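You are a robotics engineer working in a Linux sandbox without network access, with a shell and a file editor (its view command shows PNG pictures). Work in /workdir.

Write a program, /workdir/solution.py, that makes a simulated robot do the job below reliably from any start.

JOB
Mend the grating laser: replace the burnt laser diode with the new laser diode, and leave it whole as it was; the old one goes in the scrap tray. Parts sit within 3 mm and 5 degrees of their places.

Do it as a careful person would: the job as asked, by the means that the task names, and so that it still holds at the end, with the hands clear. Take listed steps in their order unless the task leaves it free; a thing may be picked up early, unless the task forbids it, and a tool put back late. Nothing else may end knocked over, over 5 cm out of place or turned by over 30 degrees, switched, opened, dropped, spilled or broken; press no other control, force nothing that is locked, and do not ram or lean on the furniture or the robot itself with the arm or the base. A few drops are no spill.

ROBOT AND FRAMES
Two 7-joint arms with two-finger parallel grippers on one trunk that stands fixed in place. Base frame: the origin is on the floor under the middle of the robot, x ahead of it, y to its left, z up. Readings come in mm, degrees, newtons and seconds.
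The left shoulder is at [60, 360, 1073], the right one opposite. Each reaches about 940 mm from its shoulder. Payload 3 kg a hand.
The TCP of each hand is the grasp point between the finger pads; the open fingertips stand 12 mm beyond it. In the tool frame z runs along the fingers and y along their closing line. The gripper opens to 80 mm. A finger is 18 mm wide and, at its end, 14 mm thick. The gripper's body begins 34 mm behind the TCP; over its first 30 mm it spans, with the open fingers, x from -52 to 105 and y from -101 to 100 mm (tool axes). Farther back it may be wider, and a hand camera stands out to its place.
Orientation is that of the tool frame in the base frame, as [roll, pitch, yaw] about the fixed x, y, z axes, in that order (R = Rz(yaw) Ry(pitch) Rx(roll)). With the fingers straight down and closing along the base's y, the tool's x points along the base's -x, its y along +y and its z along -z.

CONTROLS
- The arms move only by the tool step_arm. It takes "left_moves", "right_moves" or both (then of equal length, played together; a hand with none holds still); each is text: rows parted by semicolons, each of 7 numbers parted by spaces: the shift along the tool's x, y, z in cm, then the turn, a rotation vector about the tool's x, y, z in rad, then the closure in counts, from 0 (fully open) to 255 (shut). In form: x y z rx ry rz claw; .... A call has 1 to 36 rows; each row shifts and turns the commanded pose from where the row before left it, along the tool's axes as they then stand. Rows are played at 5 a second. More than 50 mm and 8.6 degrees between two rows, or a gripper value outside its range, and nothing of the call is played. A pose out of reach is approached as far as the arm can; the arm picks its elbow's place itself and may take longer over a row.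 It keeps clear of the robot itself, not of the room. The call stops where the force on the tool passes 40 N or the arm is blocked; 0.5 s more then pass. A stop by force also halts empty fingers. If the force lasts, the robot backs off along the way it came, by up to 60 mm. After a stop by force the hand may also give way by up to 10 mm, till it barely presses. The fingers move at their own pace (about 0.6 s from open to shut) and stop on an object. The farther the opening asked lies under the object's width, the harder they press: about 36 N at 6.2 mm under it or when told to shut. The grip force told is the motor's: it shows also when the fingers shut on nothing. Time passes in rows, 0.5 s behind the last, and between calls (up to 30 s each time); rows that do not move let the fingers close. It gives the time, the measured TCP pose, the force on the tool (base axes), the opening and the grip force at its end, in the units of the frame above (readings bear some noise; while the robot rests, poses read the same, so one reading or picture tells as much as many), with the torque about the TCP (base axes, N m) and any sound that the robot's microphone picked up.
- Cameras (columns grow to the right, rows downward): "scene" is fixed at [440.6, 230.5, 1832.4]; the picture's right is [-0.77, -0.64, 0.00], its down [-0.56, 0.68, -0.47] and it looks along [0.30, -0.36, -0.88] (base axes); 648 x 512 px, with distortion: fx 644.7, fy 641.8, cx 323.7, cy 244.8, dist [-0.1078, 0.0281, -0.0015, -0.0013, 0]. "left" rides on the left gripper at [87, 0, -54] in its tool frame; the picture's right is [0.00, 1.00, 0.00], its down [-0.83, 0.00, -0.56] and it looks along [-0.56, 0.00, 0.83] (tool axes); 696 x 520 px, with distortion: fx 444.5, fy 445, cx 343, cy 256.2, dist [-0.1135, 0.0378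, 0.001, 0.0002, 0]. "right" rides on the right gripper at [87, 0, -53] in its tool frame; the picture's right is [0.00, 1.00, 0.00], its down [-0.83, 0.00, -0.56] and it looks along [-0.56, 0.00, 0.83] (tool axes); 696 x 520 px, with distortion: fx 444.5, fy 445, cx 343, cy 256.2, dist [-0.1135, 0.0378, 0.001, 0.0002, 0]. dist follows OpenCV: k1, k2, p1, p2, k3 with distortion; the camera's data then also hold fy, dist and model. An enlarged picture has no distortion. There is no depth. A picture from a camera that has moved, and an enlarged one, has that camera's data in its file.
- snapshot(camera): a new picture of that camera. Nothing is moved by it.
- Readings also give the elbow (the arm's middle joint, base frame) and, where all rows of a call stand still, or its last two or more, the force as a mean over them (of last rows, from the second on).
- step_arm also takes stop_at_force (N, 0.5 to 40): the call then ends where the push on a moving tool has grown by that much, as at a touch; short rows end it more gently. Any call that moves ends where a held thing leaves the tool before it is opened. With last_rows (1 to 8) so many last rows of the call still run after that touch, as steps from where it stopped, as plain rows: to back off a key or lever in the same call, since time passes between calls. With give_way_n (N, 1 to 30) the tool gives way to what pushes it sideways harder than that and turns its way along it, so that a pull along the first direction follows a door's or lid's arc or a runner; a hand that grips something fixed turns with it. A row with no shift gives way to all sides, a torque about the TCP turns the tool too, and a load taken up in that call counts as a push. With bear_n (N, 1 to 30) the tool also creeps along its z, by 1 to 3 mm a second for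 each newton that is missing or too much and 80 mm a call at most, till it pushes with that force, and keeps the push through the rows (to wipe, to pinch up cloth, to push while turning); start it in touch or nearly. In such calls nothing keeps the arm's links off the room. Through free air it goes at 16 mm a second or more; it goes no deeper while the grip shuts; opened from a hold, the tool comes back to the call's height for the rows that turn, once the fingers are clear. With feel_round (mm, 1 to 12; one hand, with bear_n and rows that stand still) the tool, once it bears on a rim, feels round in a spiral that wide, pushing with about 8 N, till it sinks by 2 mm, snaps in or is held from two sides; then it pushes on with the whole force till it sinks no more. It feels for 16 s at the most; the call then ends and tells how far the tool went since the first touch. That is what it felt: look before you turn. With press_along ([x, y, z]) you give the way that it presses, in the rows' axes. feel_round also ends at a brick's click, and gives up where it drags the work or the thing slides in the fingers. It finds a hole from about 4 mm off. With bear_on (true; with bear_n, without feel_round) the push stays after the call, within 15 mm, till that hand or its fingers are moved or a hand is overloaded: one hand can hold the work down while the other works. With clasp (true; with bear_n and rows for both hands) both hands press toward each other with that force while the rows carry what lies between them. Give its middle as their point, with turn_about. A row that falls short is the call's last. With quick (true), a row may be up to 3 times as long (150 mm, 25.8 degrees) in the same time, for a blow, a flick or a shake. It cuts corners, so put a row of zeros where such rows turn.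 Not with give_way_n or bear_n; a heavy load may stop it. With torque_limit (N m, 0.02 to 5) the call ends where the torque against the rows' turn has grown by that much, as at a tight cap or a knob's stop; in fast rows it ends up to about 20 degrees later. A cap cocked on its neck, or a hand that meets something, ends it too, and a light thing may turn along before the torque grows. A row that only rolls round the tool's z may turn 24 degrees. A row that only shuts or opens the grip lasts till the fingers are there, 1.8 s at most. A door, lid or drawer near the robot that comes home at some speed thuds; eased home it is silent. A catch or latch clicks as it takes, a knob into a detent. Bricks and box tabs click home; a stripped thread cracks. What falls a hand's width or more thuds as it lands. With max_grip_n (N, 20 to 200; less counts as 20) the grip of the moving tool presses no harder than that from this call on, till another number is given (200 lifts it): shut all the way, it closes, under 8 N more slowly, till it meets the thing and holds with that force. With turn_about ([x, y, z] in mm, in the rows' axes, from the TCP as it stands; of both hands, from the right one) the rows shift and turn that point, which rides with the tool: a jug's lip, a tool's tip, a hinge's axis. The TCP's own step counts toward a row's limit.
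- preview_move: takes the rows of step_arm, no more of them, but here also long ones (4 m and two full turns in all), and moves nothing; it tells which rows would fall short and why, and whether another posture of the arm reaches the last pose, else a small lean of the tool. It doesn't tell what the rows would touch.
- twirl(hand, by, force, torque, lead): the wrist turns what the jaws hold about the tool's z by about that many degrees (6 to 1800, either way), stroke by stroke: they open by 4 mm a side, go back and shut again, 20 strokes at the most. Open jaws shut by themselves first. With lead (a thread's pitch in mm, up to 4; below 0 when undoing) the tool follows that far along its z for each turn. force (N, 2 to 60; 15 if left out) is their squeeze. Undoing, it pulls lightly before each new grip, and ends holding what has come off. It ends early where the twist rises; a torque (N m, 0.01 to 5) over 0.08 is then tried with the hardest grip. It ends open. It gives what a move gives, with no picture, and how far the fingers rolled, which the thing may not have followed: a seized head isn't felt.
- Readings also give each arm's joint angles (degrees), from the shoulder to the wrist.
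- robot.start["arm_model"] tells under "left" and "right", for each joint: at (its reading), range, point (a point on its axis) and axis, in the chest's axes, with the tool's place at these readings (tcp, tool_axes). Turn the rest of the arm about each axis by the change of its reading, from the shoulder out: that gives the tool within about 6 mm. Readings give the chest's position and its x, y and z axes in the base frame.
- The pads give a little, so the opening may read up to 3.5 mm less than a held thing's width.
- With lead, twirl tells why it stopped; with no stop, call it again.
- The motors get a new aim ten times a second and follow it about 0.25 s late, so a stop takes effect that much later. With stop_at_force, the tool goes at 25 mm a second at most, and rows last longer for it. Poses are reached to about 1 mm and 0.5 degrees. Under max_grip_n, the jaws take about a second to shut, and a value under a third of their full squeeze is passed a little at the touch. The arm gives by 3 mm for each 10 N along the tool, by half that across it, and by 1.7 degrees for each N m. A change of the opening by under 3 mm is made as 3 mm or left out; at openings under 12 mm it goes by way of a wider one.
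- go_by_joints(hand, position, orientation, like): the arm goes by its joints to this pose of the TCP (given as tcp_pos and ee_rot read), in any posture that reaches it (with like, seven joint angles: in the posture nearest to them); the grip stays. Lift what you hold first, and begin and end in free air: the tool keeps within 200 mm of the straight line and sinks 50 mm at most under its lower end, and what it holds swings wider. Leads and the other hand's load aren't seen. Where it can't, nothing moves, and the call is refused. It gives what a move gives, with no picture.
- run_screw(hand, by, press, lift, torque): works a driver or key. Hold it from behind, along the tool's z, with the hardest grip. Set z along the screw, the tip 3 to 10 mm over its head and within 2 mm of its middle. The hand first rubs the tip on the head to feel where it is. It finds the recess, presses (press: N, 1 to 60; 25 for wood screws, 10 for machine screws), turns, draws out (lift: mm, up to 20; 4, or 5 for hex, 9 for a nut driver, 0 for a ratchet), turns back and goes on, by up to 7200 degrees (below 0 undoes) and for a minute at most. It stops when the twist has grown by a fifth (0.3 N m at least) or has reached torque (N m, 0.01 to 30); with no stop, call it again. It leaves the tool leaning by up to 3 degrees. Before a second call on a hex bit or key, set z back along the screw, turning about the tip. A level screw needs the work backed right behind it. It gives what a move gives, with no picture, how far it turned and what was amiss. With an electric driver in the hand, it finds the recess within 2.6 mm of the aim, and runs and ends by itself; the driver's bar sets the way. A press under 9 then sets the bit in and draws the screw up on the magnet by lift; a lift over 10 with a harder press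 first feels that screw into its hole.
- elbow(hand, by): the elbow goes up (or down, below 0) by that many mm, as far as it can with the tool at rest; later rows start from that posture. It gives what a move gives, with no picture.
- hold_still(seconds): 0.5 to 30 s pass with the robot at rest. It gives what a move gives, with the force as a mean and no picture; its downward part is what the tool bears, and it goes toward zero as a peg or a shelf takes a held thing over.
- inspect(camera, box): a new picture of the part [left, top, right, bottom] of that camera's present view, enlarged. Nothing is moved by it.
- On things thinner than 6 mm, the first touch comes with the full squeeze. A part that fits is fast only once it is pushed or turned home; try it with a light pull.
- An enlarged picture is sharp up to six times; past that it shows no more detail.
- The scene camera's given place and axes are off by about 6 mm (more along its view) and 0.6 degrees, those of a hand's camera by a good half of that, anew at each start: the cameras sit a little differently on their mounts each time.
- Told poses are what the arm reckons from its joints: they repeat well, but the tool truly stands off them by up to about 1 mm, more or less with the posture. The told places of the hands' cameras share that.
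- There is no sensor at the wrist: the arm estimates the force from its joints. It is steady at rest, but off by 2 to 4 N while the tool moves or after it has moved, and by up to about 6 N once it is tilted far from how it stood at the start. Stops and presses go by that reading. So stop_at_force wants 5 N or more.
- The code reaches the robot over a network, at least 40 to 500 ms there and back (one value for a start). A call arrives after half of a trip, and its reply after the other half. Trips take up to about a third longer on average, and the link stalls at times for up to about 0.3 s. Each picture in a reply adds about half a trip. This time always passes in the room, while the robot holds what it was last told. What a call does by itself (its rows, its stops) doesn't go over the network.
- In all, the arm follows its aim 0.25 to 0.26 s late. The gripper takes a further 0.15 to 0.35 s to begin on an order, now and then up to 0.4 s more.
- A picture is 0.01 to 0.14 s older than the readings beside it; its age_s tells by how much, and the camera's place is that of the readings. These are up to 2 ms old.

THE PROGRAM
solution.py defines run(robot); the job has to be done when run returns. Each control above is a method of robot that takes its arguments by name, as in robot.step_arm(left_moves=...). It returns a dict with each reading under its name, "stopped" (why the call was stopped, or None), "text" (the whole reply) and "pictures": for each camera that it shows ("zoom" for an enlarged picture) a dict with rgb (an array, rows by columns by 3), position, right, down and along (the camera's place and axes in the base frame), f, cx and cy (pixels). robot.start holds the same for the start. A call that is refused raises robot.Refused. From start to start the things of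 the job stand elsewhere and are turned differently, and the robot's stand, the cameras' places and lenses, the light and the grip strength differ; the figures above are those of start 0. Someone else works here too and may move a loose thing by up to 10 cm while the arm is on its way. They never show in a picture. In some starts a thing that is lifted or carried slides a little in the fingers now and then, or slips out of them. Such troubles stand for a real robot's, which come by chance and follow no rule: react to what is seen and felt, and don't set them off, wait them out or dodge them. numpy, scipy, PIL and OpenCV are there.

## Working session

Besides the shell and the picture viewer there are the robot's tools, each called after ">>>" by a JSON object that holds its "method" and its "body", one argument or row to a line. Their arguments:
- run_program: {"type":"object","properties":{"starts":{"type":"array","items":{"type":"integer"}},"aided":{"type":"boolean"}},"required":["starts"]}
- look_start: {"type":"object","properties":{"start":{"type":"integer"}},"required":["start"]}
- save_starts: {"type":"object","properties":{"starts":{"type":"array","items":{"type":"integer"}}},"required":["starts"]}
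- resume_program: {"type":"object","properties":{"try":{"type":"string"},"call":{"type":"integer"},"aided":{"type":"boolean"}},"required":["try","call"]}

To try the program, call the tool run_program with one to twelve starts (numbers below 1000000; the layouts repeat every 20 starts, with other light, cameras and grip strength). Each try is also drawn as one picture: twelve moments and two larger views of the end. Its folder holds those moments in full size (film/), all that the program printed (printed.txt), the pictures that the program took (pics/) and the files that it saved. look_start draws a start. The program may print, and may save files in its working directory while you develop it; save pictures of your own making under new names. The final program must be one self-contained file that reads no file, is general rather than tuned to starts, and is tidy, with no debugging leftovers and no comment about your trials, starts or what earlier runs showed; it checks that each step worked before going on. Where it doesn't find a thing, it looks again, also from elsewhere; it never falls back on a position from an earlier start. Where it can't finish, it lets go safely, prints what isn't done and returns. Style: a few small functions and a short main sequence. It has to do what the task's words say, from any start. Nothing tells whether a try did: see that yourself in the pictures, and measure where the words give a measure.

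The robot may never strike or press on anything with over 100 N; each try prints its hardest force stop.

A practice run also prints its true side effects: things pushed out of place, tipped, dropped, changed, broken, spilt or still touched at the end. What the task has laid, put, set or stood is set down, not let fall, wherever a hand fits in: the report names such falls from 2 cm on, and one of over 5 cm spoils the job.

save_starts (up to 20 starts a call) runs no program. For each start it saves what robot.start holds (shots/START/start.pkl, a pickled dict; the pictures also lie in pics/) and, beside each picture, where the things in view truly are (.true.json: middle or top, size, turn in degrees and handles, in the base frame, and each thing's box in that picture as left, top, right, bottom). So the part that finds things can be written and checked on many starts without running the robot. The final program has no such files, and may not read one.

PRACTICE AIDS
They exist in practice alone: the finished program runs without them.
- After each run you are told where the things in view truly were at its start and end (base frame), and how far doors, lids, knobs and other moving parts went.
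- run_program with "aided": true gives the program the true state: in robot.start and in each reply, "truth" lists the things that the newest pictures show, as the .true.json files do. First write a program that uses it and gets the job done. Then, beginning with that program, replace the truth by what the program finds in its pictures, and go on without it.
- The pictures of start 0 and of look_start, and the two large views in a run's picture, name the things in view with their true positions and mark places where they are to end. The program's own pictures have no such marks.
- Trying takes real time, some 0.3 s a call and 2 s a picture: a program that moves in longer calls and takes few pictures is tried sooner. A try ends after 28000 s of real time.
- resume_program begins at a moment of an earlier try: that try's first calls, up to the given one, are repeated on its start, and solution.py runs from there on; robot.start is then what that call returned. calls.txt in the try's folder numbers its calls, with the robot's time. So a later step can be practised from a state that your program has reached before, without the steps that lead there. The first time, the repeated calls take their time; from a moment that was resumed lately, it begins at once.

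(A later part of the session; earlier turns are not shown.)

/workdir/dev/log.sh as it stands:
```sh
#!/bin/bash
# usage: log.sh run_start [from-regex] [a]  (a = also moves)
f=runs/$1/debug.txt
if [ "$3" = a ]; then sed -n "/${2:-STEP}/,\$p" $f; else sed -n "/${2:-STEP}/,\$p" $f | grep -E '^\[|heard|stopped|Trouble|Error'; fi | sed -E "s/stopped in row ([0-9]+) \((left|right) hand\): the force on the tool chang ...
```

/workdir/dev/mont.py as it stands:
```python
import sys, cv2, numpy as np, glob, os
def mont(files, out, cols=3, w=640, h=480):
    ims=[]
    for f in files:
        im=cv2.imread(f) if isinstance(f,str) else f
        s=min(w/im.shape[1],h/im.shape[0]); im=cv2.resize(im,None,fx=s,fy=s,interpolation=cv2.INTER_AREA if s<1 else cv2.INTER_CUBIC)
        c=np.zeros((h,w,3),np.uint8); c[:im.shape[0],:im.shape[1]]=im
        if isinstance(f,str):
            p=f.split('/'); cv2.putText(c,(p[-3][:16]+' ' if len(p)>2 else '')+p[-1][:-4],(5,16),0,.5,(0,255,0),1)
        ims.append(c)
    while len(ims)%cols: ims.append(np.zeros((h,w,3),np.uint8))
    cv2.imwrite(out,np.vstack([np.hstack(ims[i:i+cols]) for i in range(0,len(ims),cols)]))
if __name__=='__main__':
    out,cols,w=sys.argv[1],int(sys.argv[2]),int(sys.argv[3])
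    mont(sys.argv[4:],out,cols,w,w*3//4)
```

>>> {"method": "run_program", "body": {
  "starts": [14,5,18,7,17,13],
  "aided": true
}}

```text
start 14: the program ran to its end; ended at 245 s after 121 calls; force stops 6, the hardest at 59 N; side effects: none; picture: runs/013_start14/film.png
truly, at the start (base frame, mm): grating laser middle [759.0, -26.0, 895.0], turned -58.0 degrees; laser hood middle [757.0, -27.0, 932.0], turned -58.0 degrees; new laser diode middle [658.0, 96.0, 878.0], turned -83.0 degrees; ecdl scrap top [570.0, -26.0, 874.0], turned 31.0 degrees; ball driver middle [647.0, 263.0, 881.0], turned 80.0 degrees; diode holder middle [590.0, 68.0, 879.0], turned -90.0 degrees; white lint-free cloth middle [732.0, -248.0, 871.0], its own corners [[615.0, -379.0, 874.0], [854.0, -367.0, 871.0], [844.0, -125.0, 871.0], [605.0, -137.0, 871.0]], 100% lying open; scrap tray middle [570.0, -26.0, 881.0], turned 31.0 degrees; cap middle [970.0, 250.0, 999.0], turned 0.0 degrees; lab bottle middle [970.0, 250.0, 938.0], turned 0.0 degrees
truly, at the end (base frame, mm): grating laser middle [759.0, -26.0, 895.0], turned -58.0 degrees; laser hood middle [758.0, -236.0, 909.0], turned -59.0 degrees; new laser diode middle [579.0, 224.0, 878.0], turned 159.0 degrees; burnt laser diode middle [568.0, -22.0, 882.0], turned 25.0 degrees; ecdl scrap top [570.0, -26.0, 874.0], turned 31.0 degrees; scrap tray middle [570.0, -26.0, 881.0], turned 31.0 degrees; white lint-free cloth middle [732.0, -248.0, 870.0], its own corners [[615.0, -379.0, 874.0], [854.0, -367.0, 871.0], [844.0, -125.0, 871.0], [605.0, -137.0, 871.0]], 100% lying open; diode holder middle [590.0, 68.0, 879.0], turned -90.0 degrees; ball driver middle [647.0, 263.0, 881.0], turned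 80.0 degrees
truly, parts that move: top tool cabinet drawer slides from 0 (shut) to 445 (open) mm: 0 at the start, 0 to 0 on the way, 0 at the end; second tool cabinet drawer slides from 0 (shut) to 445 (open) mm: 0 at the start, 0 to 0 on the way, 0 at the end; top optics cabinet drawer slides from 0 (shut) to 445 (open) mm: 0 at the start, 0 to 0 on the way, 0 at the end
fit_new_diode: the right hand did not get through: out of reach
fit_new_diode: the right hand did not get through: stopped in row 2 (right hand): the force on the tool passed its limit at 51 N (the readings are fro
fit_new_diode: the right hand did not get through: stopped in row 4 (left hand): the force on the tool passed its limit at 54 N (the readings are from
fit_new_diode: the right hand did not get through: stopped in row 4 (left hand): the force on the tool passed its limit at 59 N (the readings are from
fit_new_diode: the right hand did not get through: stopped in row 4 (left hand): the force on the tool passed its limit at 56 N (the readings are from
fit_new_diode: the right hand did not get through: stopped in row 4 (right hand): the force on the tool passed its limit at 48 N (the readings are fro
regroup: the right hand did not get through: stopped in row 4 (right hand): the force on the tool passed its limit at 46 N (the readings are from afte
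Not done: fitting the new diode, putting the hood back

start 5: the program ran to its end; ended at 193 s after 145 calls; force stops 0; side effects: none; picture: runs/013_start5/film.png
truly, at the start (base frame, mm): grating laser middle [741.0, -136.0, 895.0], turned -79.0 degrees; laser hood middle [739.0, -137.0, 932.0], turned -79.0 degrees; new laser diode middle [670.0, -4.0, 878.0], turned 98.0 degrees; ecdl scrap top [611.0, -111.0, 874.0], turned 2.0 degrees; ball driver middle [647.0, 163.0, 881.0], turned 80.0 degrees; white lint-free cloth middle [732.0, -348.0, 871.0], its own corners [[615.0, -479.0, 874.0], [854.0, -467.0, 871.0], [844.0, -225.0, 871.0], [605.0, -237.0, 871.0]], 100% lying open; diode holder middle [618.0, -34.0, 879.0], turned -80.0 degrees; scrap tray middle [611.0, -111.0, 881.0], turned 2.0 degrees; cap middle [970.0, 150.0, 999.0], turned 0.0 degrees; lab bottle middle [970.0, 150.0, 938.0], turned 0.0 degrees; top tool cabinet drawer middle [732.0, -290.0, 744.0], slid to 0.0 (shut 0.0, open 445.0); laser leaflet middle [973.0, -279.0, 1003.0], turned -92.0 degrees
truly, at the end (base frame, mm): grating laser middle [741.0, -136.0, 895.0], turned -79.0 degrees; laser hood middle [739.0, -346.0, 909.0], turned -79.0 degrees; new laser diode middle [563.0, 101.0, 878.0], turned 139.0 degrees; burnt laser diode middle [608.0, -108.0, 882.0], turned -40.0 degrees; ecdl scrap top [611.0, -111.0, 874.0], turned 2.0 degrees; ball driver middle [647.0, 163.0, 881.0], turned 80.0 degrees; diode holder middle [618.0, -34.0, 879.0], turned -80.0 degrees; scrap tray middle [611.0, -111.0, 881.0], turned 2.0 degrees; top optics cabinet drawer middle [732.0, 350.0, 744.0], slid to 0.0 (shut 0.0, open 445.0); lab bottle middle [970.0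, 150.0, 938.0], turned 0.0 degrees; cap middle [970.0, 150.0, 999.0], turned 0.0 degrees; second optics cabinet drawer middle [732.0, 350.0, 609.0], slid to 0.0 (shut 0.0, open 445.0)
truly, parts that move: top tool cabinet drawer slides from 0 (shut) to 445 (open) mm: 0 at the start, 0 to 0 on the way, 0 at the end; second tool cabinet drawer slides from 0 (shut) to 445 (open) mm: 0 at the start, 0 to 0 on the way, 0 at the end; top optics cabinet drawer slides from 0 (shut) to 445 (open) mm: 0 at the start, 0 to 0 on the way, 0 at the end; second optics cabinet drawer slides from 0 (shut) to 445 (open) mm: 0 at the start, 0 to 0 on the way, 0 at the end
fit_new_diode: the right hand did not get through: out of reach
fit_new_diode: the right hand did not get through: out of reach
fit_new_diode: the right hand did not get through: out of reach
fit_new_diode: the right hand did not get through: out of reach
fit_new_diode: the right hand did not get through: out of reach
fit_new_diode: the right hand did not get through: out of reach
regroup: the right hand did not get through: out of reach
regroup: the right hand did not get through: out of reach
regroup: the right hand did not get through: out of reach
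regroup: the right hand did not get through: out of reach
regroup: the right hand did not get through: out of reach
regroup: the right hand did not get through: out of reach
Not done: fitting the new diode, putting the hood back

start 18: the program ran to its end; ended at 730 s after 351 calls; force stops 1, the hardest at 40 N; side effects: none; picture: runs/013_start18/film.png
truly, at the start (base frame, mm): grating laser middle [795.0, -117.0, 895.0], turned -144.0 degrees; laser hood middle [794.0, -116.0, 932.0], turned -144.0 degrees; new laser diode middle [641.0, -77.0, 878.0], turned 119.0 degrees; ecdl scrap top [640.0, -163.0, 874.0], turned 84.0 degrees; ball driver middle [697.0, 163.0, 881.0], turned 80.0 degrees; diode holder middle [640.0, -32.0, 879.0], turned -90.0 degrees; scrap tray middle [640.0, -163.0, 881.0], turned 84.0 degrees; cap middle [1020.0, 150.0, 999.0], turned 0.0 degrees; lab bottle middle [1020.0, 150.0, 938.0], turned 0.0 degrees; white lint-free cloth middle [782.0, -348.0, 871.0], its own corners [[665.0, -479.0, 874.0], [904.0, -467.0, 871.0], [894.0, -225.0, 871.0], [655.0, -237.0, 871.0]], 100% lying open
truly, at the end (base frame, mm): grating laser middle [795.0, -119.0, 895.0], turned -146.0 degrees; laser hood middle [794.0, -118.0, 932.0], turned -146.0 degrees; new laser diode middle [820.0, -102.0, 924.0], turned 113.0 degrees; burnt laser diode middle [642.0, -160.0, 882.0], turned -127.0 degrees; ecdl scrap top [640.0, -163.0, 874.0], turned 84.0 degrees; ball driver middle [697.0, 163.0, 881.0], turned 80.0 degrees; diode holder middle [640.0, -32.0, 879.0], turned -90.0 degrees; scrap tray middle [640.0, -163.0, 881.0], turned 84.0 degrees; white lint-free cloth middle [782.0, -348.0, 871.0], its own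 corners [[665.0, -479.0, 874.0], [904.0, -467.0, 871.0], [894.0, -225.0, 871.0], [655.0, -237.0, 871.0]], 100% lying open
truly, parts that move: top tool cabinet drawer slides from 0 (shut) to 445 (open) mm: 0 at the start, 0 to 0 on the way, 0 at the end; second tool cabinet drawer slides from 0 (shut) to 445 (open) mm: 0 at the start, 0 to 0 on the way, 0 at the end
scrap_burnt_diode: the burnt diode does not stay where it was seen
scrap_burnt_diode: the burnt diode does not stay where it was seen
scrap_burnt_diode: the burnt diode does not stay where it was seen
scrap_burnt_diode: the left hand did not get through: stopped in row 3 (left hand): the force on the tool passed its limit at 40 N (the readings are f
The laser is mended.

start 7: the program ran to its end; ended at 522 s after 293 calls; force stops 0; side effects: none; picture: runs/013_start7/film.png
truly, at the start (base frame, mm): grating laser middle [799.0, -126.0, 895.0], turned -86.0 degrees; laser hood middle [797.0, -126.0, 932.0], turned -86.0 degrees; new laser diode middle [892.0, -66.0, 878.0], turned 29.0 degrees; ecdl scrap top [660.0, -131.0, 874.0], turned 92.0 degrees; scrap tray middle [660.0, -131.0, 881.0], turned 92.0 degrees; ball driver middle [747.0, 163.0, 881.0], turned 80.0 degrees; white lint-free cloth middle [832.0, -348.0, 871.0], its own corners [[715.0, -479.0, 874.0], [954.0, -467.0, 871.0], [944.0, -225.0, 871.0], [705.0, -237.0, 871.0]], 100% lying open; diode holder middle [690.0, -32.0, 879.0], turned -90.0 degrees
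truly, at the end (base frame, mm): grating laser middle [799.0, -126.0, 895.0], turned -87.0 degrees; laser hood middle [798.0, -126.0, 932.0], turned -87.0 degrees; new laser diode middle [798.0, -96.0, 924.0], turned -41.0 degrees; burnt laser diode middle [665.0, -130.0, 882.0], turned 98.0 degrees; ecdl scrap top [660.0, -131.0, 874.0], turned 92.0 degrees; ball driver middle [747.0, 164.0, 881.0], turned 80.0 degrees; diode holder middle [690.0, -32.0, 879.0], turned -90.0 degrees; scrap tray middle [660.0, -131.0, 881.0], turned 92.0 degrees; white lint-free cloth middle [832.0, -348.0, 871.0], its own corners [[715.0, -479.0, 874.0], [954.0, -467.0, 871.0], [944.0, -225.0, 871.0], [705.0, -237.0, 871.0]], 100% lying open
truly, parts that move: top tool cabinet drawer slides from 0 (shut) to 445 (open) mm: 0 at the start, 0 to 0 on the way, 0 at the end; second tool cabinet drawer slides from 0 (shut) to 445 (open) mm: 0 at the start, 0 to 0 on the way, 0 at the end; top optics cabinet drawer slides from 0 (shut) to 445 (open) mm: 0 at the start, 0 to 0 on the way, 0 at the end; second optics cabinet drawer slides from 0 (shut) to 445 (open) mm: 0 at the start, 0 to 0 on the way, 0 at the end
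scrap_burnt_diode: the burnt diode does not stay where it was seen
fit_new_diode: the right hand did not get through: out of reach
fit_new_diode: the new diode is not home
The laser is mended.

start 17: the program ran to its end; ended at 689 s after 396 calls; force stops 0; side effects: ecdl holder was pushed out of place; picture: runs/013_start17/film.png
truly, at the start (base frame, mm): grating laser middle [752.0, -14.0, 895.0], turned -99.0 degrees; laser hood middle [751.0, -14.0, 932.0], turned -99.0 degrees; new laser diode middle [567.0, 44.0, 878.0], turned 23.0 degrees; ecdl scrap top [591.0, -35.0, 874.0], turned -90.0 degrees; ball driver middle [647.0, 263.0, 881.0], turned 80.0 degrees; white lint-free cloth middle [732.0, -248.0, 871.0], its own corners [[615.0, -379.0, 874.0], [854.0, -367.0, 871.0], [844.0, -125.0, 871.0], [605.0, -137.0, 871.0]], 100% lying open; scrap tray middle [591.0, -35.0, 881.0], turned -90.0 degrees; diode holder middle [609.0, 67.0, 879.0], turned -92.0 degrees; cap middle [970.0, 250.0, 999.0], turned 0.0 degrees
truly, at the end (base frame, mm): grating laser middle [752.0, -14.0, 895.0], turned -99.0 degrees; laser hood middle [767.0, -224.0, 909.0], turned -98.0 degrees; new laser diode middle [562.0, -210.0, 878.0], turned 81.0 degrees; white lint-free cloth middle [732.0, -248.0, 870.0], its own corners [[615.0, -379.0, 874.0], [854.0, -367.0, 871.0], [844.0, -125.0, 871.0], [605.0, -137.0, 871.0]], 100% lying open; scrap tray middle [591.0, -35.0, 881.0], turned -90.0 degrees; top tool cabinet drawer middle [732.0, -190.0, 744.0], slid to 0.0 (shut 0.0, open 445.0); diode holder middle [644.0, 75.0, 879.0], turned -60.0 degrees; second tool cabinet drawer middle [732.0, -190.0, 609.0], slid to 0.0 (shut 0.0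, open 445.0); laser leaflet middle [972.0, -141.0, 1003.0], turned -91.0 degrees
truly, parts that move: top tool cabinet drawer slides from 0 (shut) to 445 (open) mm: 0 at the start, 0 to 0 on the way, 0 at the end; second tool cabinet drawer slides from 0 (shut) to 445 (open) mm: 0 at the start, 0 to 0 on the way, 0 at the end; third tool cabinet drawer slides from 0 (shut) to 445 (open) mm: 0 at the start, 0 to 0 on the way, 0 at the end
scrap_burnt_diode: the burnt diode does not stay where it was seen
scrap_burnt_diode: the burnt diode does not stay where it was seen
scrap_burnt_diode: the burnt diode does not stay where it was seen
scrap_burnt_diode: the burnt diode does not stay where it was seen
scrap_burnt_diode: the burnt diode does not stay where it was seen
fit_new_diode: the new diode is out of reach
fit_new_diode: the left hand did not get through: out of reach
fit_new_diode: the left hand did not get through: out of reach
fit_new_diode: the left hand did not get through: out of reach
fit_new_diode: the left hand did not get through: out of reach
fit_new_diode: the left hand did not get through: out of reach
regroup: the left hand did not get through: out of reach
regroup: the left hand did not get through: out of reach
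regroup: the left hand did not get through: out of reach
regroup: the left hand did not get through: out of reach
regroup: the left hand did not get through: out of reach
regroup: the left hand did not get through: out of reach
Not done: fitting the new diode, putting the hood back

start 13: the program ran to its end; ended at 146 s after 112 calls; force stops 0; side effects: none; picture: runs/013_start13/film.png
truly, at the start (base frame, mm): grating laser middle [761.0, 71.0, 895.0], turned -90.0 degrees; laser hood middle [760.0, 71.0, 932.0], turned -90.0 degrees; new laser diode middle [615.0, 124.0, 878.0], turned -37.0 degrees; ecdl scrap top [635.0, 49.0, 874.0], turned -174.0 degrees; scrap tray middle [635.0, 49.0, 881.0], turned -174.0 degrees; ball driver middle [647.0, 363.0, 881.0], turned 80.0 degrees; white lint-free cloth middle [732.0, -148.0, 871.0], its own corners [[615.0, -279.0, 874.0], [854.0, -267.0, 871.0], [844.0, -25.0, 871.0], [605.0, -37.0, 871.0]], 100% lying open; diode holder middle [583.0, 151.0, 879.0], turned -70.0 degrees; top tool cabinet drawer middle [732.0, -90.0, 744.0], slid to 0.0 (shut 0.0, open 445.0)
truly, at the end (base frame, mm): grating laser middle [761.0, 71.0, 895.0], turned -90.0 degrees; laser hood middle [714.0, -145.0, 909.0], turned -90.0 degrees; new laser diode middle [615.0, 124.0, 878.0], turned -37.0 degrees; burnt laser diode middle [632.0, 52.0, 882.0], turned -36.0 degrees; ecdl scrap top [635.0, 49.0, 874.0], turned -174.0 degrees; ball driver middle [647.0, 363.0, 881.0], turned 80.0 degrees; diode holder middle [583.0, 151.0, 879.0], turned -70.0 degrees; white lint-free cloth middle [732.0, -148.0, 870.0], its own corners [[615.0, -279.0, 874.0], [854.0, -267.0, 871.0], [844.0, -25.0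, 871.0], [605.0, -37.0, 871.0]], 100% lying open; scrap tray middle [635.0, 49.0, 881.0], turned -174.0 degrees
truly, parts that move: top tool cabinet drawer slides from 0 (shut) to 445 (open) mm: 0 at the start, 0 to 0 on the way, 0 at the end; second tool cabinet drawer slides from 0 (shut) to 445 (open) mm: 0 at the start, 0 to 0 on the way, 0 at the end
open_laser: the hood finds no footing there
fit_new_diode: the new diode is out of reach
fit_new_diode: the new diode is out of reach
fit_new_diode: the new diode is out of reach
fit_new_diode: the new diode is out of reach
fit_new_diode: the new diode is out of reach
fit_new_diode: the new diode is out of reach
Not done: fitting the new diode, putting the hood back
```

```bash
cd /workdir; sed -i 's/s\/ J \\\[\[^\]\]\*\\\]\/ \/; //' dev/log.sh; cat dev/log.sh | tail -1 | cut -c1-300; W=230 dev/log.sh 013_start14 "STEP fit_new" a | sed -n '/lay new/,$p' | head -24; echo; W=230 dev/log.sh 013_start5 "STEP fit_new" a | sed -n '/carry new/,$p' | head -18; echo;  W=230 dev/log.sh 013_start17 "STEP fit_new_diode 1" a | grep -B7 -m1 "TROUBLE the left"
```

```text
if [ "$3" = a ]; then sed -n "/${2:-STEP}/,\$p" $f; else sed -n "/${2:-STEP}/,\$p" $f | grep -E '^\[|heard|stopped|Trouble|Error'; fi | sed -E "s/stopped in row ([0-9]+) \((left|right) hand\): the force on the tool changed.*was asked;.{0,200}(heard.*)?$/TOUCH\1 \3/; s/\{'stop_at_force': ([0-9]+)\}/s

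[103] carry new diode 12.0 [566.5 99.4 884.4 228. -0. 0. ] 
 <104> r t 154.5 n 11 [566.4 100.1 914.8] [-180. -0.1 47.7] F [ 2.6 -0.3 -0.6] w 14.9 J [ 18 37 29 94 -21 54 -173] 
[106] grip new diode 0.64 [-0.4 1.7 -3. ] yaw -0.0 z [0.148, 0.001, 0.989] ERR [6.1 4. 1.2] tyaw 138.0 tilt 90 shot033
 <107> r t 157.4 n 4 [563.9 98.7 906.6] [-180. 8.7 48. ] F [2. 0.9 0. ] w 14.9 J [ 3 54 56 83 -44 76 -163] 
 <108> r t 160.1 n 13 [564.3 99.7 887.2] [-180. 8.7 48. ] F [ 1.8 -0.8 2. ] w 14.9 J [ 4 56 54 83 -45 74 -163] sf6 TOUCH10 
[108] lay new diode short 2.8 
 <109> r t 161.6 n 1 [564.3 99.7 887.2] [-180. 8.7 48. ] F [ 1.6 -0.8 1.7] w 23.8 J [ 4 56 54 83 -45 74 -163] 
 <110> r t 162.8 n 7 [563.8 99.4 907.8] [-180. 8.7 48. ] F [ 0.4 -1.1 -1. ] w 23.8 J [ 4 54 55 83 -44 76 -163] 
 <111> r t 163.7 n 5 [563.9 99.4 907.6] [-180. 8.7 48. ] F [ 0.4 -1.1 -1. ] w 23.8 J [ 4 54 55 83 -44 76 -163] 
 <112> r t 164.5 n 5 [563.9 99.4 907.6] [-180. 8.7 48. ] F [ 0.3 -1.2 -0.9] w 23.8 J [ 4 54 55 83 -44 76 -163] 
[112] TROUBLE the right hand did not get through: out of reach 
 <113> r t 165.4 n 12 [564. 99.4 907.6] [-180. 8.7 48. ] F [ 0.5 -1.2 -0.9] w 23.8 J [ 4 54 55 83 -44 76 -163] 
 <114> r t 166.2 n 12 [564. 99.4 907.6] [-180. 8.7 48. ] F [ 0.3 -1. -0.9] w 23.8 J [ 4 54 55 83 -44 76 -163] 
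 <115> r t 167.0 n 12 [564. 99.4 907.6] [-180. 8.7 48. ] F [ 0.3 -1.1 -0.9] w 23.8 J [ 4 54 55 83 -44 76 -163] 
[115] TROUBLE the right hand did not get through: out of reach 
 <116> r t 167.9 n 12 [564. 99.4 907.6] [-180. 8.7 48. ] F [ 0.4 -1.2 -0.9] w 23.8 J [ 4 54 55 83 -44 76 -163] 
 <117> r t 168.7 n 12 [564. 99.4 907.6] [-180. 8.7 48. ] F [ 0.3 -1.1 -1. ] w 23.8 J [ 4 54 55 83 -44 76 -163] 
 <118> r t 169.6 n 12 [564. 99.4 907.6] [-180. 8.7 48. ] F [ 0.3 -1.2 -1. ] w 23.8 J [ 4 54 55 83 -44 76 -163] 
```

View /workdir/runs/013_start14/film.png

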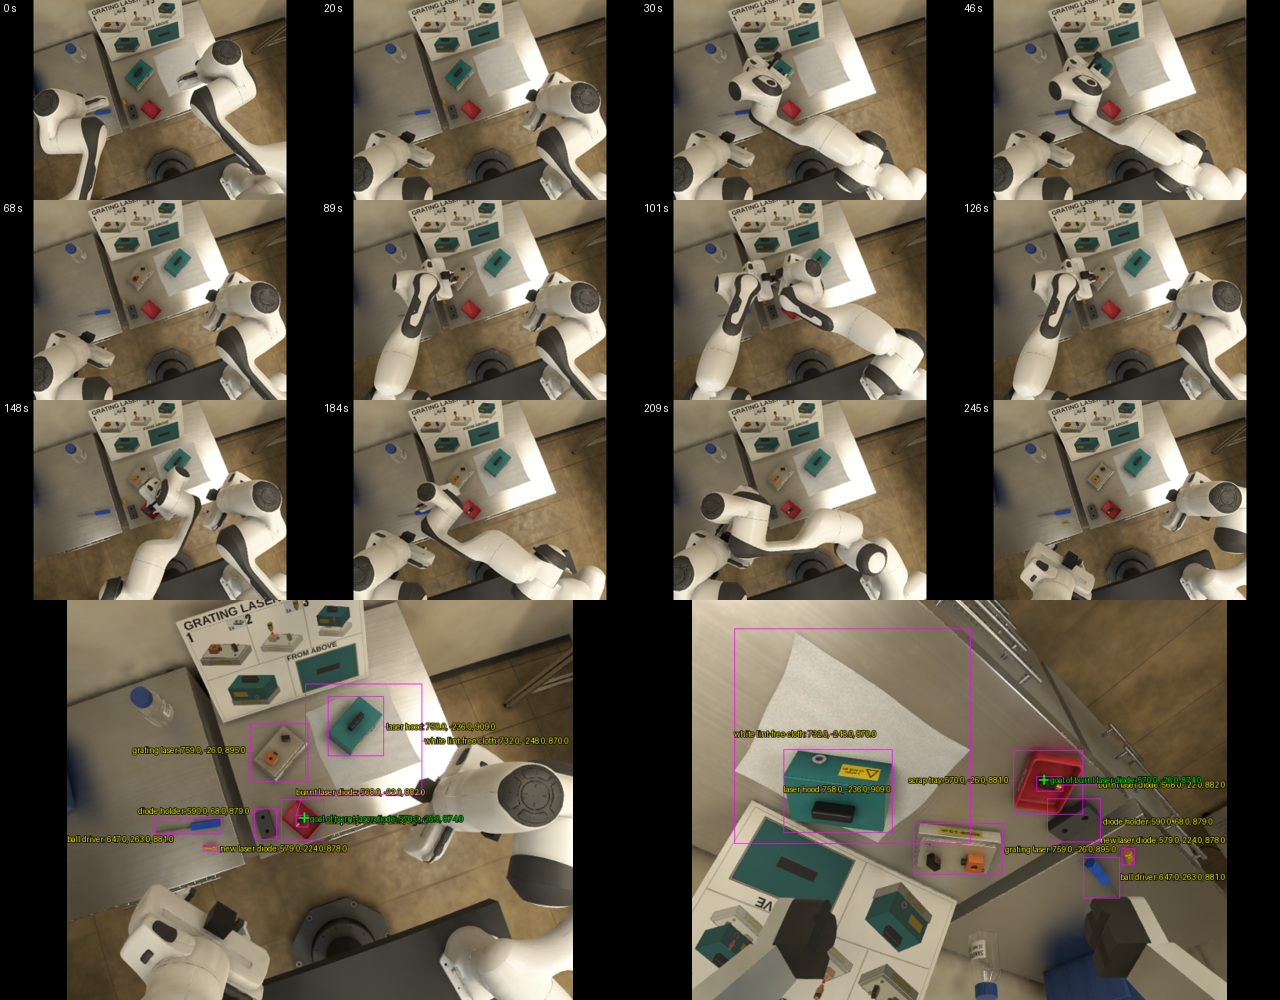

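```bash
cd /workdir; cat > dev/log.sh <<'E'
#!/bin/bash
# usage: log.sh run_start [from-regex] [a]  (a = also moves)
f=runs/$1/debug.txt
if [ "$3" = a ]; then sed -n "/${2:-STEP}/,\$p" $f; else sed -n "/${2:-STEP}/,\$p" $f | grep -E '^\[|heard|stopped|Trouble|Error' | grep -vE 'as much as was asked.*[^p]$'; fi | sed -E "s/stopped in row ([0-9]+) \((left|right) hand\): the force on the tool changed.*was asked;.{0,200}(heard.*)?$/TOUCH\1 \3/; s/\{'stop_at_force': ([0-9]+)\}/sf\1/; s/ z \[(-?0\.0), (-?0\.0), 1\.0\]//; s/ tyaw/ ty/; s/ tilt 0//; s/shot0?/s/; s/  +/ /g; s/\[ /[/g" | cut -c1-${W:-170}
E
dev/log.sh 013_start17 "STEP scrap" | head -14;  echo ...; dev/log.sh 013_start17 "STEP fit_new" | head -32; echo; dev/log.sh 013_start13 "STEP open" | head -14; dev/log.sh 013_start13 "STEP fit_new" | head -9
```

```text
[35] STEP scrap_burnt_diode 0 
[37] look right laser 0.84 0.83 [756.4 -9.8 869. ] yaw -99.0 ERR [4.4 4.2 -1. ] ty -99.0 s10
[39] look right scrap tray 0.90 0.80 [593.7 -29.6 867.9] yaw 89.8 ERR [2.7 5.4 -2.1] ty -90.0 s11
[41] look right burnt diode 0.62 0.70 [761.7 20.4 927.7] yaw -100.1 ERR [4.7 4.4 -1.3] ty -99.0 s12
[41] holds 41 ['l 8.0', 'r 7.9', 'l 7.5', 'r 7.4'] 
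[42] way burnt diode left 8.0 [758. 28. 932.7 -64.1 50. -0. ] 25 3 
[44] look left burnt diode NOT SEEN 0.45 s13
[45] look left burnt diode 0.28 0.19 [762. -6.2 906.8] yaw -31.5 z [0.852, -0.523, 0.0] ERR [0.8 -19.6 -17.2] ty -99.0 s14
[46] look left burnt diode 0.26 0.17 [790.9 -71.1 878.7] yaw -3.6 z [0.998, -0.063, 0.0] ERR [28.9 -86.8 -45.3] ty -99.0 s15
[46] look left burnt diode NOT SEEN 0.52 s16
[49] look right burnt diode 0.57 0.71 [761.4 20.2 927.8] yaw -100.7 ERR [4.4 4.2 -1.2] ty -99.0 s17
[50] way burnt diode left 4.0 [757.7 27.8 932.8 -64.7 50. -0. ] 25 3 
[52] look left burnt diode NOT SEEN 0.45 s18
[53] look left burnt diode 0.28 0.20 [790.7 -71. 878.5] yaw -4.5 z [0.997, -0.078, 0.0] ERR [28.7 -86.6 -45.5] ty -99.0 s19
...
[333] STEP fit_new_diode 0 
[337] look right laser 0.94 0.90 [754.9 -11.4 870.4] yaw -99.1 ERR [2.9 2.6 0.4] ty -99.0 s185
[339] look right new diode 0.65 0.92 [571. 42.9 877.5] yaw -66.6 z [0.396, -0.918, 0.0] ERR [2. 3.5 -0.5] ty 23.0 tilt 90 s186
[339] seated [5.4 -190.2 -51.6] 
[340] way new diode left -3.7 [572.7 49.7 887.9 -148.6 15. 0. ] 44 66 
[343] look left new diode 0.69 0.66 [570. 39.7 877.4] yaw -66.9 z [0.393, -0.92, 0.0] ERR [1. 0.3 -0.6] ty 23.0 tilt 90 s187
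[343] look left diode holder 0.99 0.99 [610.1 67.8 869.2] yaw 87.7 ERR [1.1 0.8 -0.8] ty -92.0 s188
[344] look left scrap tray 0.57 0.57 [588.1 -36.4 869.1] yaw 89.3 ERR [-2.9 -1.4 -0.9] ty -90.0 s189
[345] way new diode left 1.9 [571. 32.7 882.9 -81.9 -0. 0. ] 25 39 
[348] look left new diode 0.92 0.92 [569.2 39.3 877.5] yaw -66.8 z [0.394, -0.919, 0.0] ERR [0.2 -0.1 -0.5] ty 23.0 tilt 90 s190
[349] look left diode holder 0.99 1.00 [609.2 67.6 869.9] yaw 87.6 ERR [0.2 0.6 -0.1] ty -92.0 s191
[350] look left scrap tray 0.92 0.86 [590.7 -36.7 869.5] yaw 89.9 ERR [-0.3 -1.7 -0.5] ty -90.0 s192
[351] way new diode left 1.7 [570.2 32.4 883. -81.8 -0. 0. ] 25 44 
[355] take new diode short 0.0 width 15.0 
[356] carry new diode 12.2 [573.9 -216. 883. -12. -0. 0. ] 
[359] grip new diode 0.97 [-0.7 0.4 0.8] yaw 0.0 z [-0.001, -0.013, 1.0] ERR [-1.6 0.1 0.4] ty 81.0 tilt 90 s193
[361] lay new diode short 0.3 
[363] TROUBLE the new diode is out of reach 
[366] TROUBLE the left hand did not get through: out of reach 
[369] TROUBLE the left hand did not get through: out of reach 
[372] TROUBLE the left hand did not get through: out of reach 
[375] TROUBLE the left hand did not get through: out of reach 
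[378] TROUBLE the left hand did not get through: out of reach 
[378] STEP regroup 0 
[381] TROUBLE the left hand did not get through: out of reach 
[384] TROUBLE the left hand did not get through: out of reach 
[387] TROUBLE the left hand did not get through: out of reach 
[390] TROUBLE the left hand did not get through: out of reach 
[393] TROUBLE the left hand did not get through: out of reach 
[396] TROUBLE the left hand did not get through: out of reach 

[15] STEP open_laser 0 
[18] way hood left 9.6 [762.2 73.2 967.1 -89.6 31.9 -0.1] 32 7 
[20] look left hood 0.68 0.68 [761.4 70.3 890.4] yaw 90.2 ERR [1.4 -0.7 -3.1] ty -90.0 s07
[23] way hood left 10.7 [761.4 70.3 965.4 -89.8 32. 0. ] 32 5 
[27] take hood short 0.4 width 14.0 
[28] grip hood 0.52 [14.2 0. 0. ] yaw 0.0 z [-0.146, 0.0, 0.989] ERR [0.8 7.9 -4.5] ty -90.0 s08
[30] carry hood 12.4 [715.9 -128.4 945. -89.8 40.4 -0. ] 
[32] grip hood 0.54 [4.4 -0. -1. ] yaw -0.0 z [-0.113, -0.001, 0.994] ERR [1.4 7.1 -6.4] ty -90.0 tilt 8 s09
[34] lay hood short 9.6 
[34] TROUBLE the hood finds no footing there 
[35] carry hood 13.0 [715.7 -124. 946.3 -89.8 46.9 0.1] 
[37] grip hood 0.57 [9. 0.1 4.3] yaw 0.0 z [-0.09, 0.0, 0.996] ERR [1.4 11.8 -3.2] ty -90.0 tilt 15 s10
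[39] lay hood short 16.9 
[44] STEP open_laser 1 
[86] STEP fit_new_diode 0 
[90] look right laser 0.95 0.86 [763.2 74.1 868.8] yaw -89.8 ERR [2.2 3.1 -1.2] ty -90.0 s23
[92] look right new diode 0.65 1.00 [612.7 123.7 876.5] yaw -126.6 z [-0.596, -0.803, 0.0] ERR [0.7 3.7 -1.5] ty -37.0 tilt 90 s24
[92] seated [-20.2 -150.3 -51. ] 
[92] TROUBLE the new diode is out of reach 
[92] STEP fit_new_diode 1 
[94] look right laser 0.95 0.86 [763.1 74. 868.9] yaw -89.8 ERR [2.1 3. -1.1] ty -90.0 s25
[96] look right new diode 0.65 1.00 [612.7 123.6 876.6] yaw -126.6 z [-0.596, -0.803, 0.0] ERR [0.7 3.7 -1.4] ty -37.0 tilt 90 s26
[96] seated [-20.2 -150.2 -51. ] 
```

```bash
cd /workdir; dev/log.sh 013_start7 "STEP fit_new" | head -70; W=250 dev/log.sh 013_start18 "STEP scrap_burnt_diode 3" a | grep -B6 -A3 -m1 "passed its limit"
```

```text
[150] STEP fit_new_diode 0 
[154] look right laser 0.90 0.87 [803.2 -122.3 867.5] yaw -86.0 ERR [4.2 3.7 -2.5] ty -87.0 s71
[156] look right new diode 0.53 0.86 [897.8 -67.6 877.3] yaw -60.7 z [0.489, -0.872, 0.0] ERR [3.4 2.8 -0.7] ty 29.0 tilt 90 s72
[156] seated [-18. 98.2 -48.9] 
[157] way new diode right -5.5 [891. -65.6 885.6 209.3 -27. -0. ] 44 3 
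[160] look right new diode 1.00 0.88 [895. -66.8 878.9] yaw -61.0 z [0.484, -0.875, 0.0] ERR [0.6 3.6 0.9] ty 29.0 tilt 90 s73
[161] way new diode right -3.3 [892.6 -62.4 887.2 209. -27. 0. ] 44 4 
[165] take new diode short -0.1 width 34.0 
[166] carry new diode 11.6 [654.1 115.6 884. 174. -27. 0. ] 
[169] TROUBLE the right hand did not get through: out of reach 
[170] carry new diode 12.0 [654.1 115.6 884. 174. -27. 0. ] 
[180] STEP fit_new_diode 1 
[182] look right laser 0.92 0.87 [803. -121.1 868.1] yaw -86.1 ERR [4. 4.9 -1.9] ty -87.0 s74
[183] look right new diode NOT SEEN 0.45 s75
[184] look right new diode 0.50 0.98 [754.5 55.1 876.7] yaw -83.3 z [0.116, -0.993, 0.0] ERR [1.9 5.1 -1.3] ty 8.0 tilt 91 s76
[184] seated [-149.2 -36.3 -50. ] 
[185] way new diode left 11.4 [754.5 55.1 882.2 -83.3 -0. 0. ] 25 125 
[188] look left new diode 0.99 0.99 [752.3 51.5 877.5] yaw -83.5 z [0.113, -0.994, 0.0] ERR [-0.2 1.5 -0.5] ty 8.0 tilt 91 s77
[189] way new diode left 12.1 [752.3 51.5 883. -83.5 -0. 0. ] 25 65 
[193] take new diode short 0.3 width 15.2 
[194] carry new diode 12.2 [654.3 110.3 882. -96. -0. 0. ] 
[197] grip new diode 0.85 [-0.9 -0.7 -0.4] yaw 0.0 z [0.014, -0.0, 1.0] ERR [-0.2 1.1 0.1] ty -5.0 tilt 91 s78
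[199] lay new diode short 2.1 
[202] way new diode left 11.3 [654.4 104.6 886.9 -96.3 -40. -0.2] 25 3 
[206] look left new diode 0.84 0.98 [654.3 108.3 878.4] yaw -96.0 z [-0.104, -0.995, 0.0] ERR [-1.2 0.3 0.4] ty -6.0 tilt 90 s79
[207] way new diode left 11.7 [653.8 103.4 886.8 -96. -40. 0. ] 25 3 
[211] take new diode short 0.2 width 15.2 
[212] carry new diode 13.2 [798.5 -82.8 931.5 -74.1 50. -0. ] 
[215] grip new diode 0.76 [-1.1 -0.1 -0.2] yaw -0.0 z [0.005, -0.001, 1.0] ERR [-0.6 2.1 -0.6] ty -41.0 s80
[217] look left laser 0.68 0.55 [798.3 -124.6 869.1] yaw -86.8 ERR [-0.7 1.4 -0.9] ty -87.0 s81
[219] sink new diode short 6.4 [-0.1 0.2 6.4 0. -0.2 -0.4] 
[220] felt [-0.9 2. 1.6 0.6 0.4 0.4] 
[225] look left laser 0.48 0.39 [798.2 -124.7 868.8] yaw -86.8 ERR [-0.8 1.3 -1.2] ty -87.0 s82
[225] look left laser NOT SEEN 0.45 s83
[226] look left laser 0.34 0.29 [827.2 -94. 868.1] yaw 3.9 ERR [28.2 32. -1.9] ty -87.0 s84
[227] look left laser 0.30 0.31 [827.1 -90.6 868.3] yaw 8.9 ERR [28.1 35.4 -1.7] ty -87.0 s85
[227] look left laser 0.29 0.29 [787. -67.3 866.1] yaw 116.0 ERR [-12. 58.7 -3.9] ty -87.0 s86
[227] look left laser NOT SEEN 0.52 s87
[227] TROUBLE the new diode is not home 
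[229] STEP fit_new_diode 2 
[231] look right laser 0.86 0.79 [801.8 -122. 869.1] yaw -86.2 ERR [2.8 4. -0.9] ty -87.0 s88
[233] look right new diode 0.47 0.54 [800. -89.8 930.7] yaw -73.5 ERR [3. 5.2 -1.3] ty -39.0 tilt 4 s89
[233] seated [-2.3 0.3 2.9] 
[234] way new diode left 12.6 [793.4 -84.8 935.7 -37.5 44. -0. ] 25 6 
[236] look left new diode NOT SEEN 0.45 s90
[237] look left new diode 0.49 0.34 [880. -160.2 907.5] yaw 89.3 z [0.013, 1.0, 0.0] ERR [83. -70.2 -19.5] ty -39.0 tilt 4 s91
[238] look left new diode 0.44 0.33 [895. -170.8 874. ] yaw 53.9 z [0.59, 0.807, 0.0] ERR [95. -79.9 -53. ] ty -39.0 tilt 4 s92
[239] look left new diode 0.44 0.30 [885.9 -176.8 875.2] yaw -133.5 z [-0.688, -0.725, 0.0] ERR [92.3 -78.1 -51.8] ty -39.0 tilt 4 s93
[239] look left new diode NOT SEEN 0.52 s94
[242] look right new diode 0.55 0.53 [799.9 -89.8 930.6] yaw -73.2 ERR [2.9 5.2 -1.4] ty -39.0 tilt 4 s95
[243] way new diode right 12.5 [795.7 -96.9 935.6 58.8 44. -0. ] 25 6 
[246] look right new diode 0.61 0.46 [797.3 -93. 930.2] yaw -72.2 ERR [0.3 2. -1.8] ty -39.0 tilt 4 s96
[247] way new diode right 13.8 [793.2 -100.2 935.2 59.8 44. 0. ] 25 3 
[251] take new diode short -0.2 width 15.2 
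[252] carry new diode 13.9 [795.4 -99.3 932.7 57.8 44. 0. ] 
[255] grip new diode 0.89 [-1.4 -0.6 1.1] yaw -0.0 z [0.01, 0.005, 1.0] ERR [-0.2 1.1 -1.1] ty -40.0 tilt 3 s97
[256] look right laser 0.84 0.84 [799.5 -125.1 868.4] yaw -86.6 ERR [0.5 0.9 -1.6] ty -87.0 s98
[258] sink new diode short 9.7 [-0.5 0.3 9.7 -0. 0. -0. ] 
 <259> r t 463.8 n 8 [793.6 -100.5 930.6] [178.5 47.1 -124.1] F [-1.6 0.9 1.2] w 15.2 J [-38 80 74 91 -66 27 -16] {'bear_n': 28, 'feel_round': 4} stopped in row 8 (right 
[259] felt [0.2 0.3 -0.2 -1.2 2.5 1.1] 
[262] look right laser 0.71 0.71 [799.9 -125. 868.3] yaw -86.2 ERR [0.9 1. -1.7] ty -87.0 s99
[264] look right new diode 0.77 0.67 [798.6 -94.5 927.6] yaw 55.0 ERR [0.6 1.5 -1.4] ty -41.0 tilt 4 s100
[264] seated [-0.5 0.7 0.7] 
[264] STEP close_laser 0 
[268] look right hood 0.87 0.65 [788.2 -334.9 868.8] yaw -86.3 z [0.003, 0.002, 1.0] ERR [6.3 1.2 -1.7] ty -87.0 s101
[270] look right laser 0.87 0.79 [802.4 -122.2 868.4] yaw -86.1 ERR [3.4 3.8 -1.6] ty -87.0 s102
[273] way hood right 11.4 [788.4 -334.8 943.5 93.7 24.9 0.2] 32 14 
[275] look right hood 0.76 0.76 [786. -330.8 867.3] yaw -86.4 z [-0.008, -0.003, 1.0] ERR [3.7 5. -3.2] ty -87.0 s103
[278] way hood right 12.0 [785.4 -331.1 941.9 93.8 25.2 -0.5] 32 14 
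[282] take hood short 0.4 width 14.0 
 <221> r t 429.6 n 10 [821. -107.4 931.8] [179.9 38.1 -83.2] F [-2. -2.5 -0.1] w 25.1 J [13 59 -4 52 44 72 -102] sf7 
 <222> r t 431.2 n 1 [821. -107.3 932.3] [179.9 38.1 -83.2] F [-2.5 -2.4 0.8] w 15.2 J [13 59 -4 52 44 72 -102] 
[222] take burnt diode short -1.0 width 15.2 
 <223> l t 433.0 n 3 [538.1 112.9 1198.7] [-180. 8.1 138. ] F [0.5 1. -0.8] w 80.1 J [18 -9 8 112 4 69 -17] 
 <224> l t 438.8 n 21 [782. -99.4 958.4] [-179.9 43. 105.6] F [2. 1.3 -0.4] w 0.0 J [15 55 22 65 24 35 -67] 
 <225> l t 440.7 n 4 [782.9 -98.8 945. ] [178.4 44.2 104.6] F [-6.1 4.7 23.3] w 0.0 J [15 57 24 66 25 32 -70] 
 <226> l t 442.2 n 3 [779.9 -99.5 914.7] [-179.3 42.3 105.4] F [0.7 0. 0.5] w 0.0 J [15 59 23 64 24 33 -69] stopped in row 3 (left hand): the force on the tool passed its limit at 40 N (the readings are from after the stop); the commanded pose is now
[226] TROUBLE the left hand did not get through: stopped in row 3 (left hand): the force on the tool passed its limit at 40 N (the readings are from after the stop); the commanded pose is now the measured one 
 <227> r t 443.9 n 11 [821.1 -107.5 932.1] [179.9 38. -83.2] F [-1.2 -2.2 0.2] w 15.2 J [13 59 -4 52 44 72 -101] sf7 TOUCH4 
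 <228> r t 445.7 n 1 [821.1 -107.5 932.3] [179.9 38. -83.2] F [-0.4 -1.3 0.1] w 24.2 J [13 59 -4 52 44 72 -101] 
```

```bash
cd /workdir; W=260 dev/log.sh 013_start17 "\[351\] way" a | head -16;  grep -E "<220>|<259>" runs/013_start7/debug.txt | cut -c1-330;  dev/log.sh 013_start18 "STEP scrap_burnt_diode 3" | grep -E "way burnt|hold |sink|felt|seated|look.*new diode|closed" | cut -c1-150; python3 dev/mont.py /tmp/m.png 3 500 runs/013_start17/shot013.jpg runs/013_start7/shot090.jpg runs/013_start7/shot082.jpg runs/013_start13/shot008.jpg runs/013_start17/shot190.jpg runs/013_start17/film/11*
```

```text
[351] way new diode left 1.7 [570.2 32.4 883. -81.8 -0. 0. ] 25 44 
 <352> l t 626.4 n 1 [570.9 32.8 943.8] [179.8 -0.1 98.1] F [2. 2. 0.2] w 25.2 J [96 49 -75 110 53 66 -82] 
 <353> l t 628.1 n 4 [569.7 33. 906.7] [-180. 0.3 98.1] F [0.4 -0.3 0.4] w 25.2 J [94 52 -71 111 57 63 -84] 
 <354> l t 631.0 n 10 [570.1 31.3 883. ] [-179.8 -0.4 98. ] F [0.9 -0.6 0.5] w 25.2 J [93 53 -68 110 58 61 -84] sf7 
 <355> l t 632.4 n 1 [570.1 31.4 883. ] [-179.8 -0.4 98. ] F [0.8 -0.3 0.4] w 15.0 J [93 53 -68 110 58 61 -84] 
[355] take new diode short 0.0 width 15.0 
 <356> l t 634.3 n 5 [570.2 31. 902.5] [-179.8 -0.4 98. ] F [-0.6 1.2 -3. ] w 15.0 J [94 52 -71 110 56 63 -83] 
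[356] carry new diode 12.2 [573.9 -216. 883. -12. -0. 0. ] 
 <357> l t 638.5 n 16 [575.2 -215.9 914.3] [-179.9 0.1 168. ] F [-1.5 1.3 -1.3] w 15.0 J [80 72 -67 58 62 81 16] 
[359] grip new diode 0.97 [-0.7 0.4 0.8] yaw 0.0 z [-0.001, -0.013, 1.0] ERR [-1.6 0.1 0.4] ty 81.0 tilt 90 s193
 <360> l t 641.6 n 3 [572.7 -215.5 903.8] [-179.9 0.1 169. ] F [1.4 0.5 -1.2] w 15.0 J [81 72 -66 60 62 80 16] 
 <361> l t 644.8 n 13 [572.6 -215.8 882.6] [-179.9 0. 169. ] F [2.2 -0.3 0.3] w 15.0 J [80 73 -65 60 62 78 16] sf6 TOUCH12 
[361] lay new diode short 0.3 
 <362> l t 646.4 n 1 [572.6 -215.9 882.6] [-179.9 0.1 169. ] F [2.1 -0.2 0.3] w 24.1 J [80 73 -65 60 62 78 16] 
 <363> l t 650.6 n 7 [573.2 -215.9 927.2] [-180. -0.1 168.9] F [0.5 0.6 -1.3] w 24.1 J [35 54 23 61 -20 69 45] 
[363] TROUBLE the new diode is out of reach 
    <220> l t 397.1 n 8 [793.8 -85.2 934.3] [179.7  50.7 105.9] F [ 5.4 -1.2  3.5] w 15.2 J [ 22  56  10  65  53  35 -88] {'bear_n': 28, 'feel_round': 4} 
    <259> r t 463.8 n 8 [ 793.6 -100.5  930.6] [ 178.5   47.1 -124.1] F [-1.6  0.9  1.2] w 15.2 J [-38  80  74  91 -66  27 -16] {'bear_n': 28, 'feel_round': 4} stopped in row 8 (right hand): it sank and bears again, or is held from two sides; the commanded pose is now the measured one heard: snap
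[196] way burnt diode right -31.5 [826.7 -105.2 933.4 95.7 38. 0. ] 25 3 
[205] way burnt diode right -35.3 [826.6 -105.4 933.4 95.6 38. 0. ] 25 3 
[214] way burnt diode right -39.2 [826.2 -105.8 933.2 95.7 38. 0. ] 25 3 
[218] way burnt diode right -37.5 [821.3 -107.4 932.8 96.4 38. -0. ] 25 3 
[240] way burnt diode right -39.1 [826.5 -106.1 933.9 97.1 38. 0. ] 25 3 
[244] way burnt diode right -37.9 [822.1 -107.5 932.7 96.6 38. -0. ] 25 3 
[248] way burnt diode right -37.3 [822.1 -107.5 932.9 97.3 38. 0. ] 25 3 
[256] hold left [781.8 -100.2 913.2 -74.7 43. -0. ] short 1.6 
[282] look right new diode 0.68 1.00 [649.2 -72.1 877.8] yaw 29.1 z [0.874, 0.486, 0.0] ERR [3.8 2.5 -0.2] ty 119.0 tilt 90 s136
[282] seated [130.2 -122.6 -49.4] 
[286] look right new diode 0.99 0.92 [647.1 -74.4 878.8] yaw 29.0 z [0.875, 0.485, 0.0] ERR [1.7 0.1 0.8] ty 119.0 tilt 90 s137
[305] look right new diode 0.91 0.97 [599.9 -398.4 879.3] yaw -64.7 z [0.427, -0.904, 0.0] ERR [-1.2 1.2 1.3] ty 25.0 tilt 90 s140
[317] sink new diode short 8.4 [0.2 -0.4 8.4 -0.1 0. 0.3] 
[318] felt [-0.3 0.1 -0.2 -0.5 2.4 0.5] 
[323] look right new diode 0.74 0.68 [819.1 -98.9 928.1] yaw -27.1 ERR [-0.9 1.1 -0.9] ty 114.0 tilt 2 s144
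[323] seated [0.3 -0.4 0.9] 
[344] sink hood short 4.1 [0.7 1.4 4.1 0.2 0.3 0.2] 
[345] felt [-1.6 -2. -1.8 0.5 0.3 -0.1] 
[349] closed [-0. 0.9 -1. ] yaw -0.9 z [0.001, -0.004, 1.0] 
```

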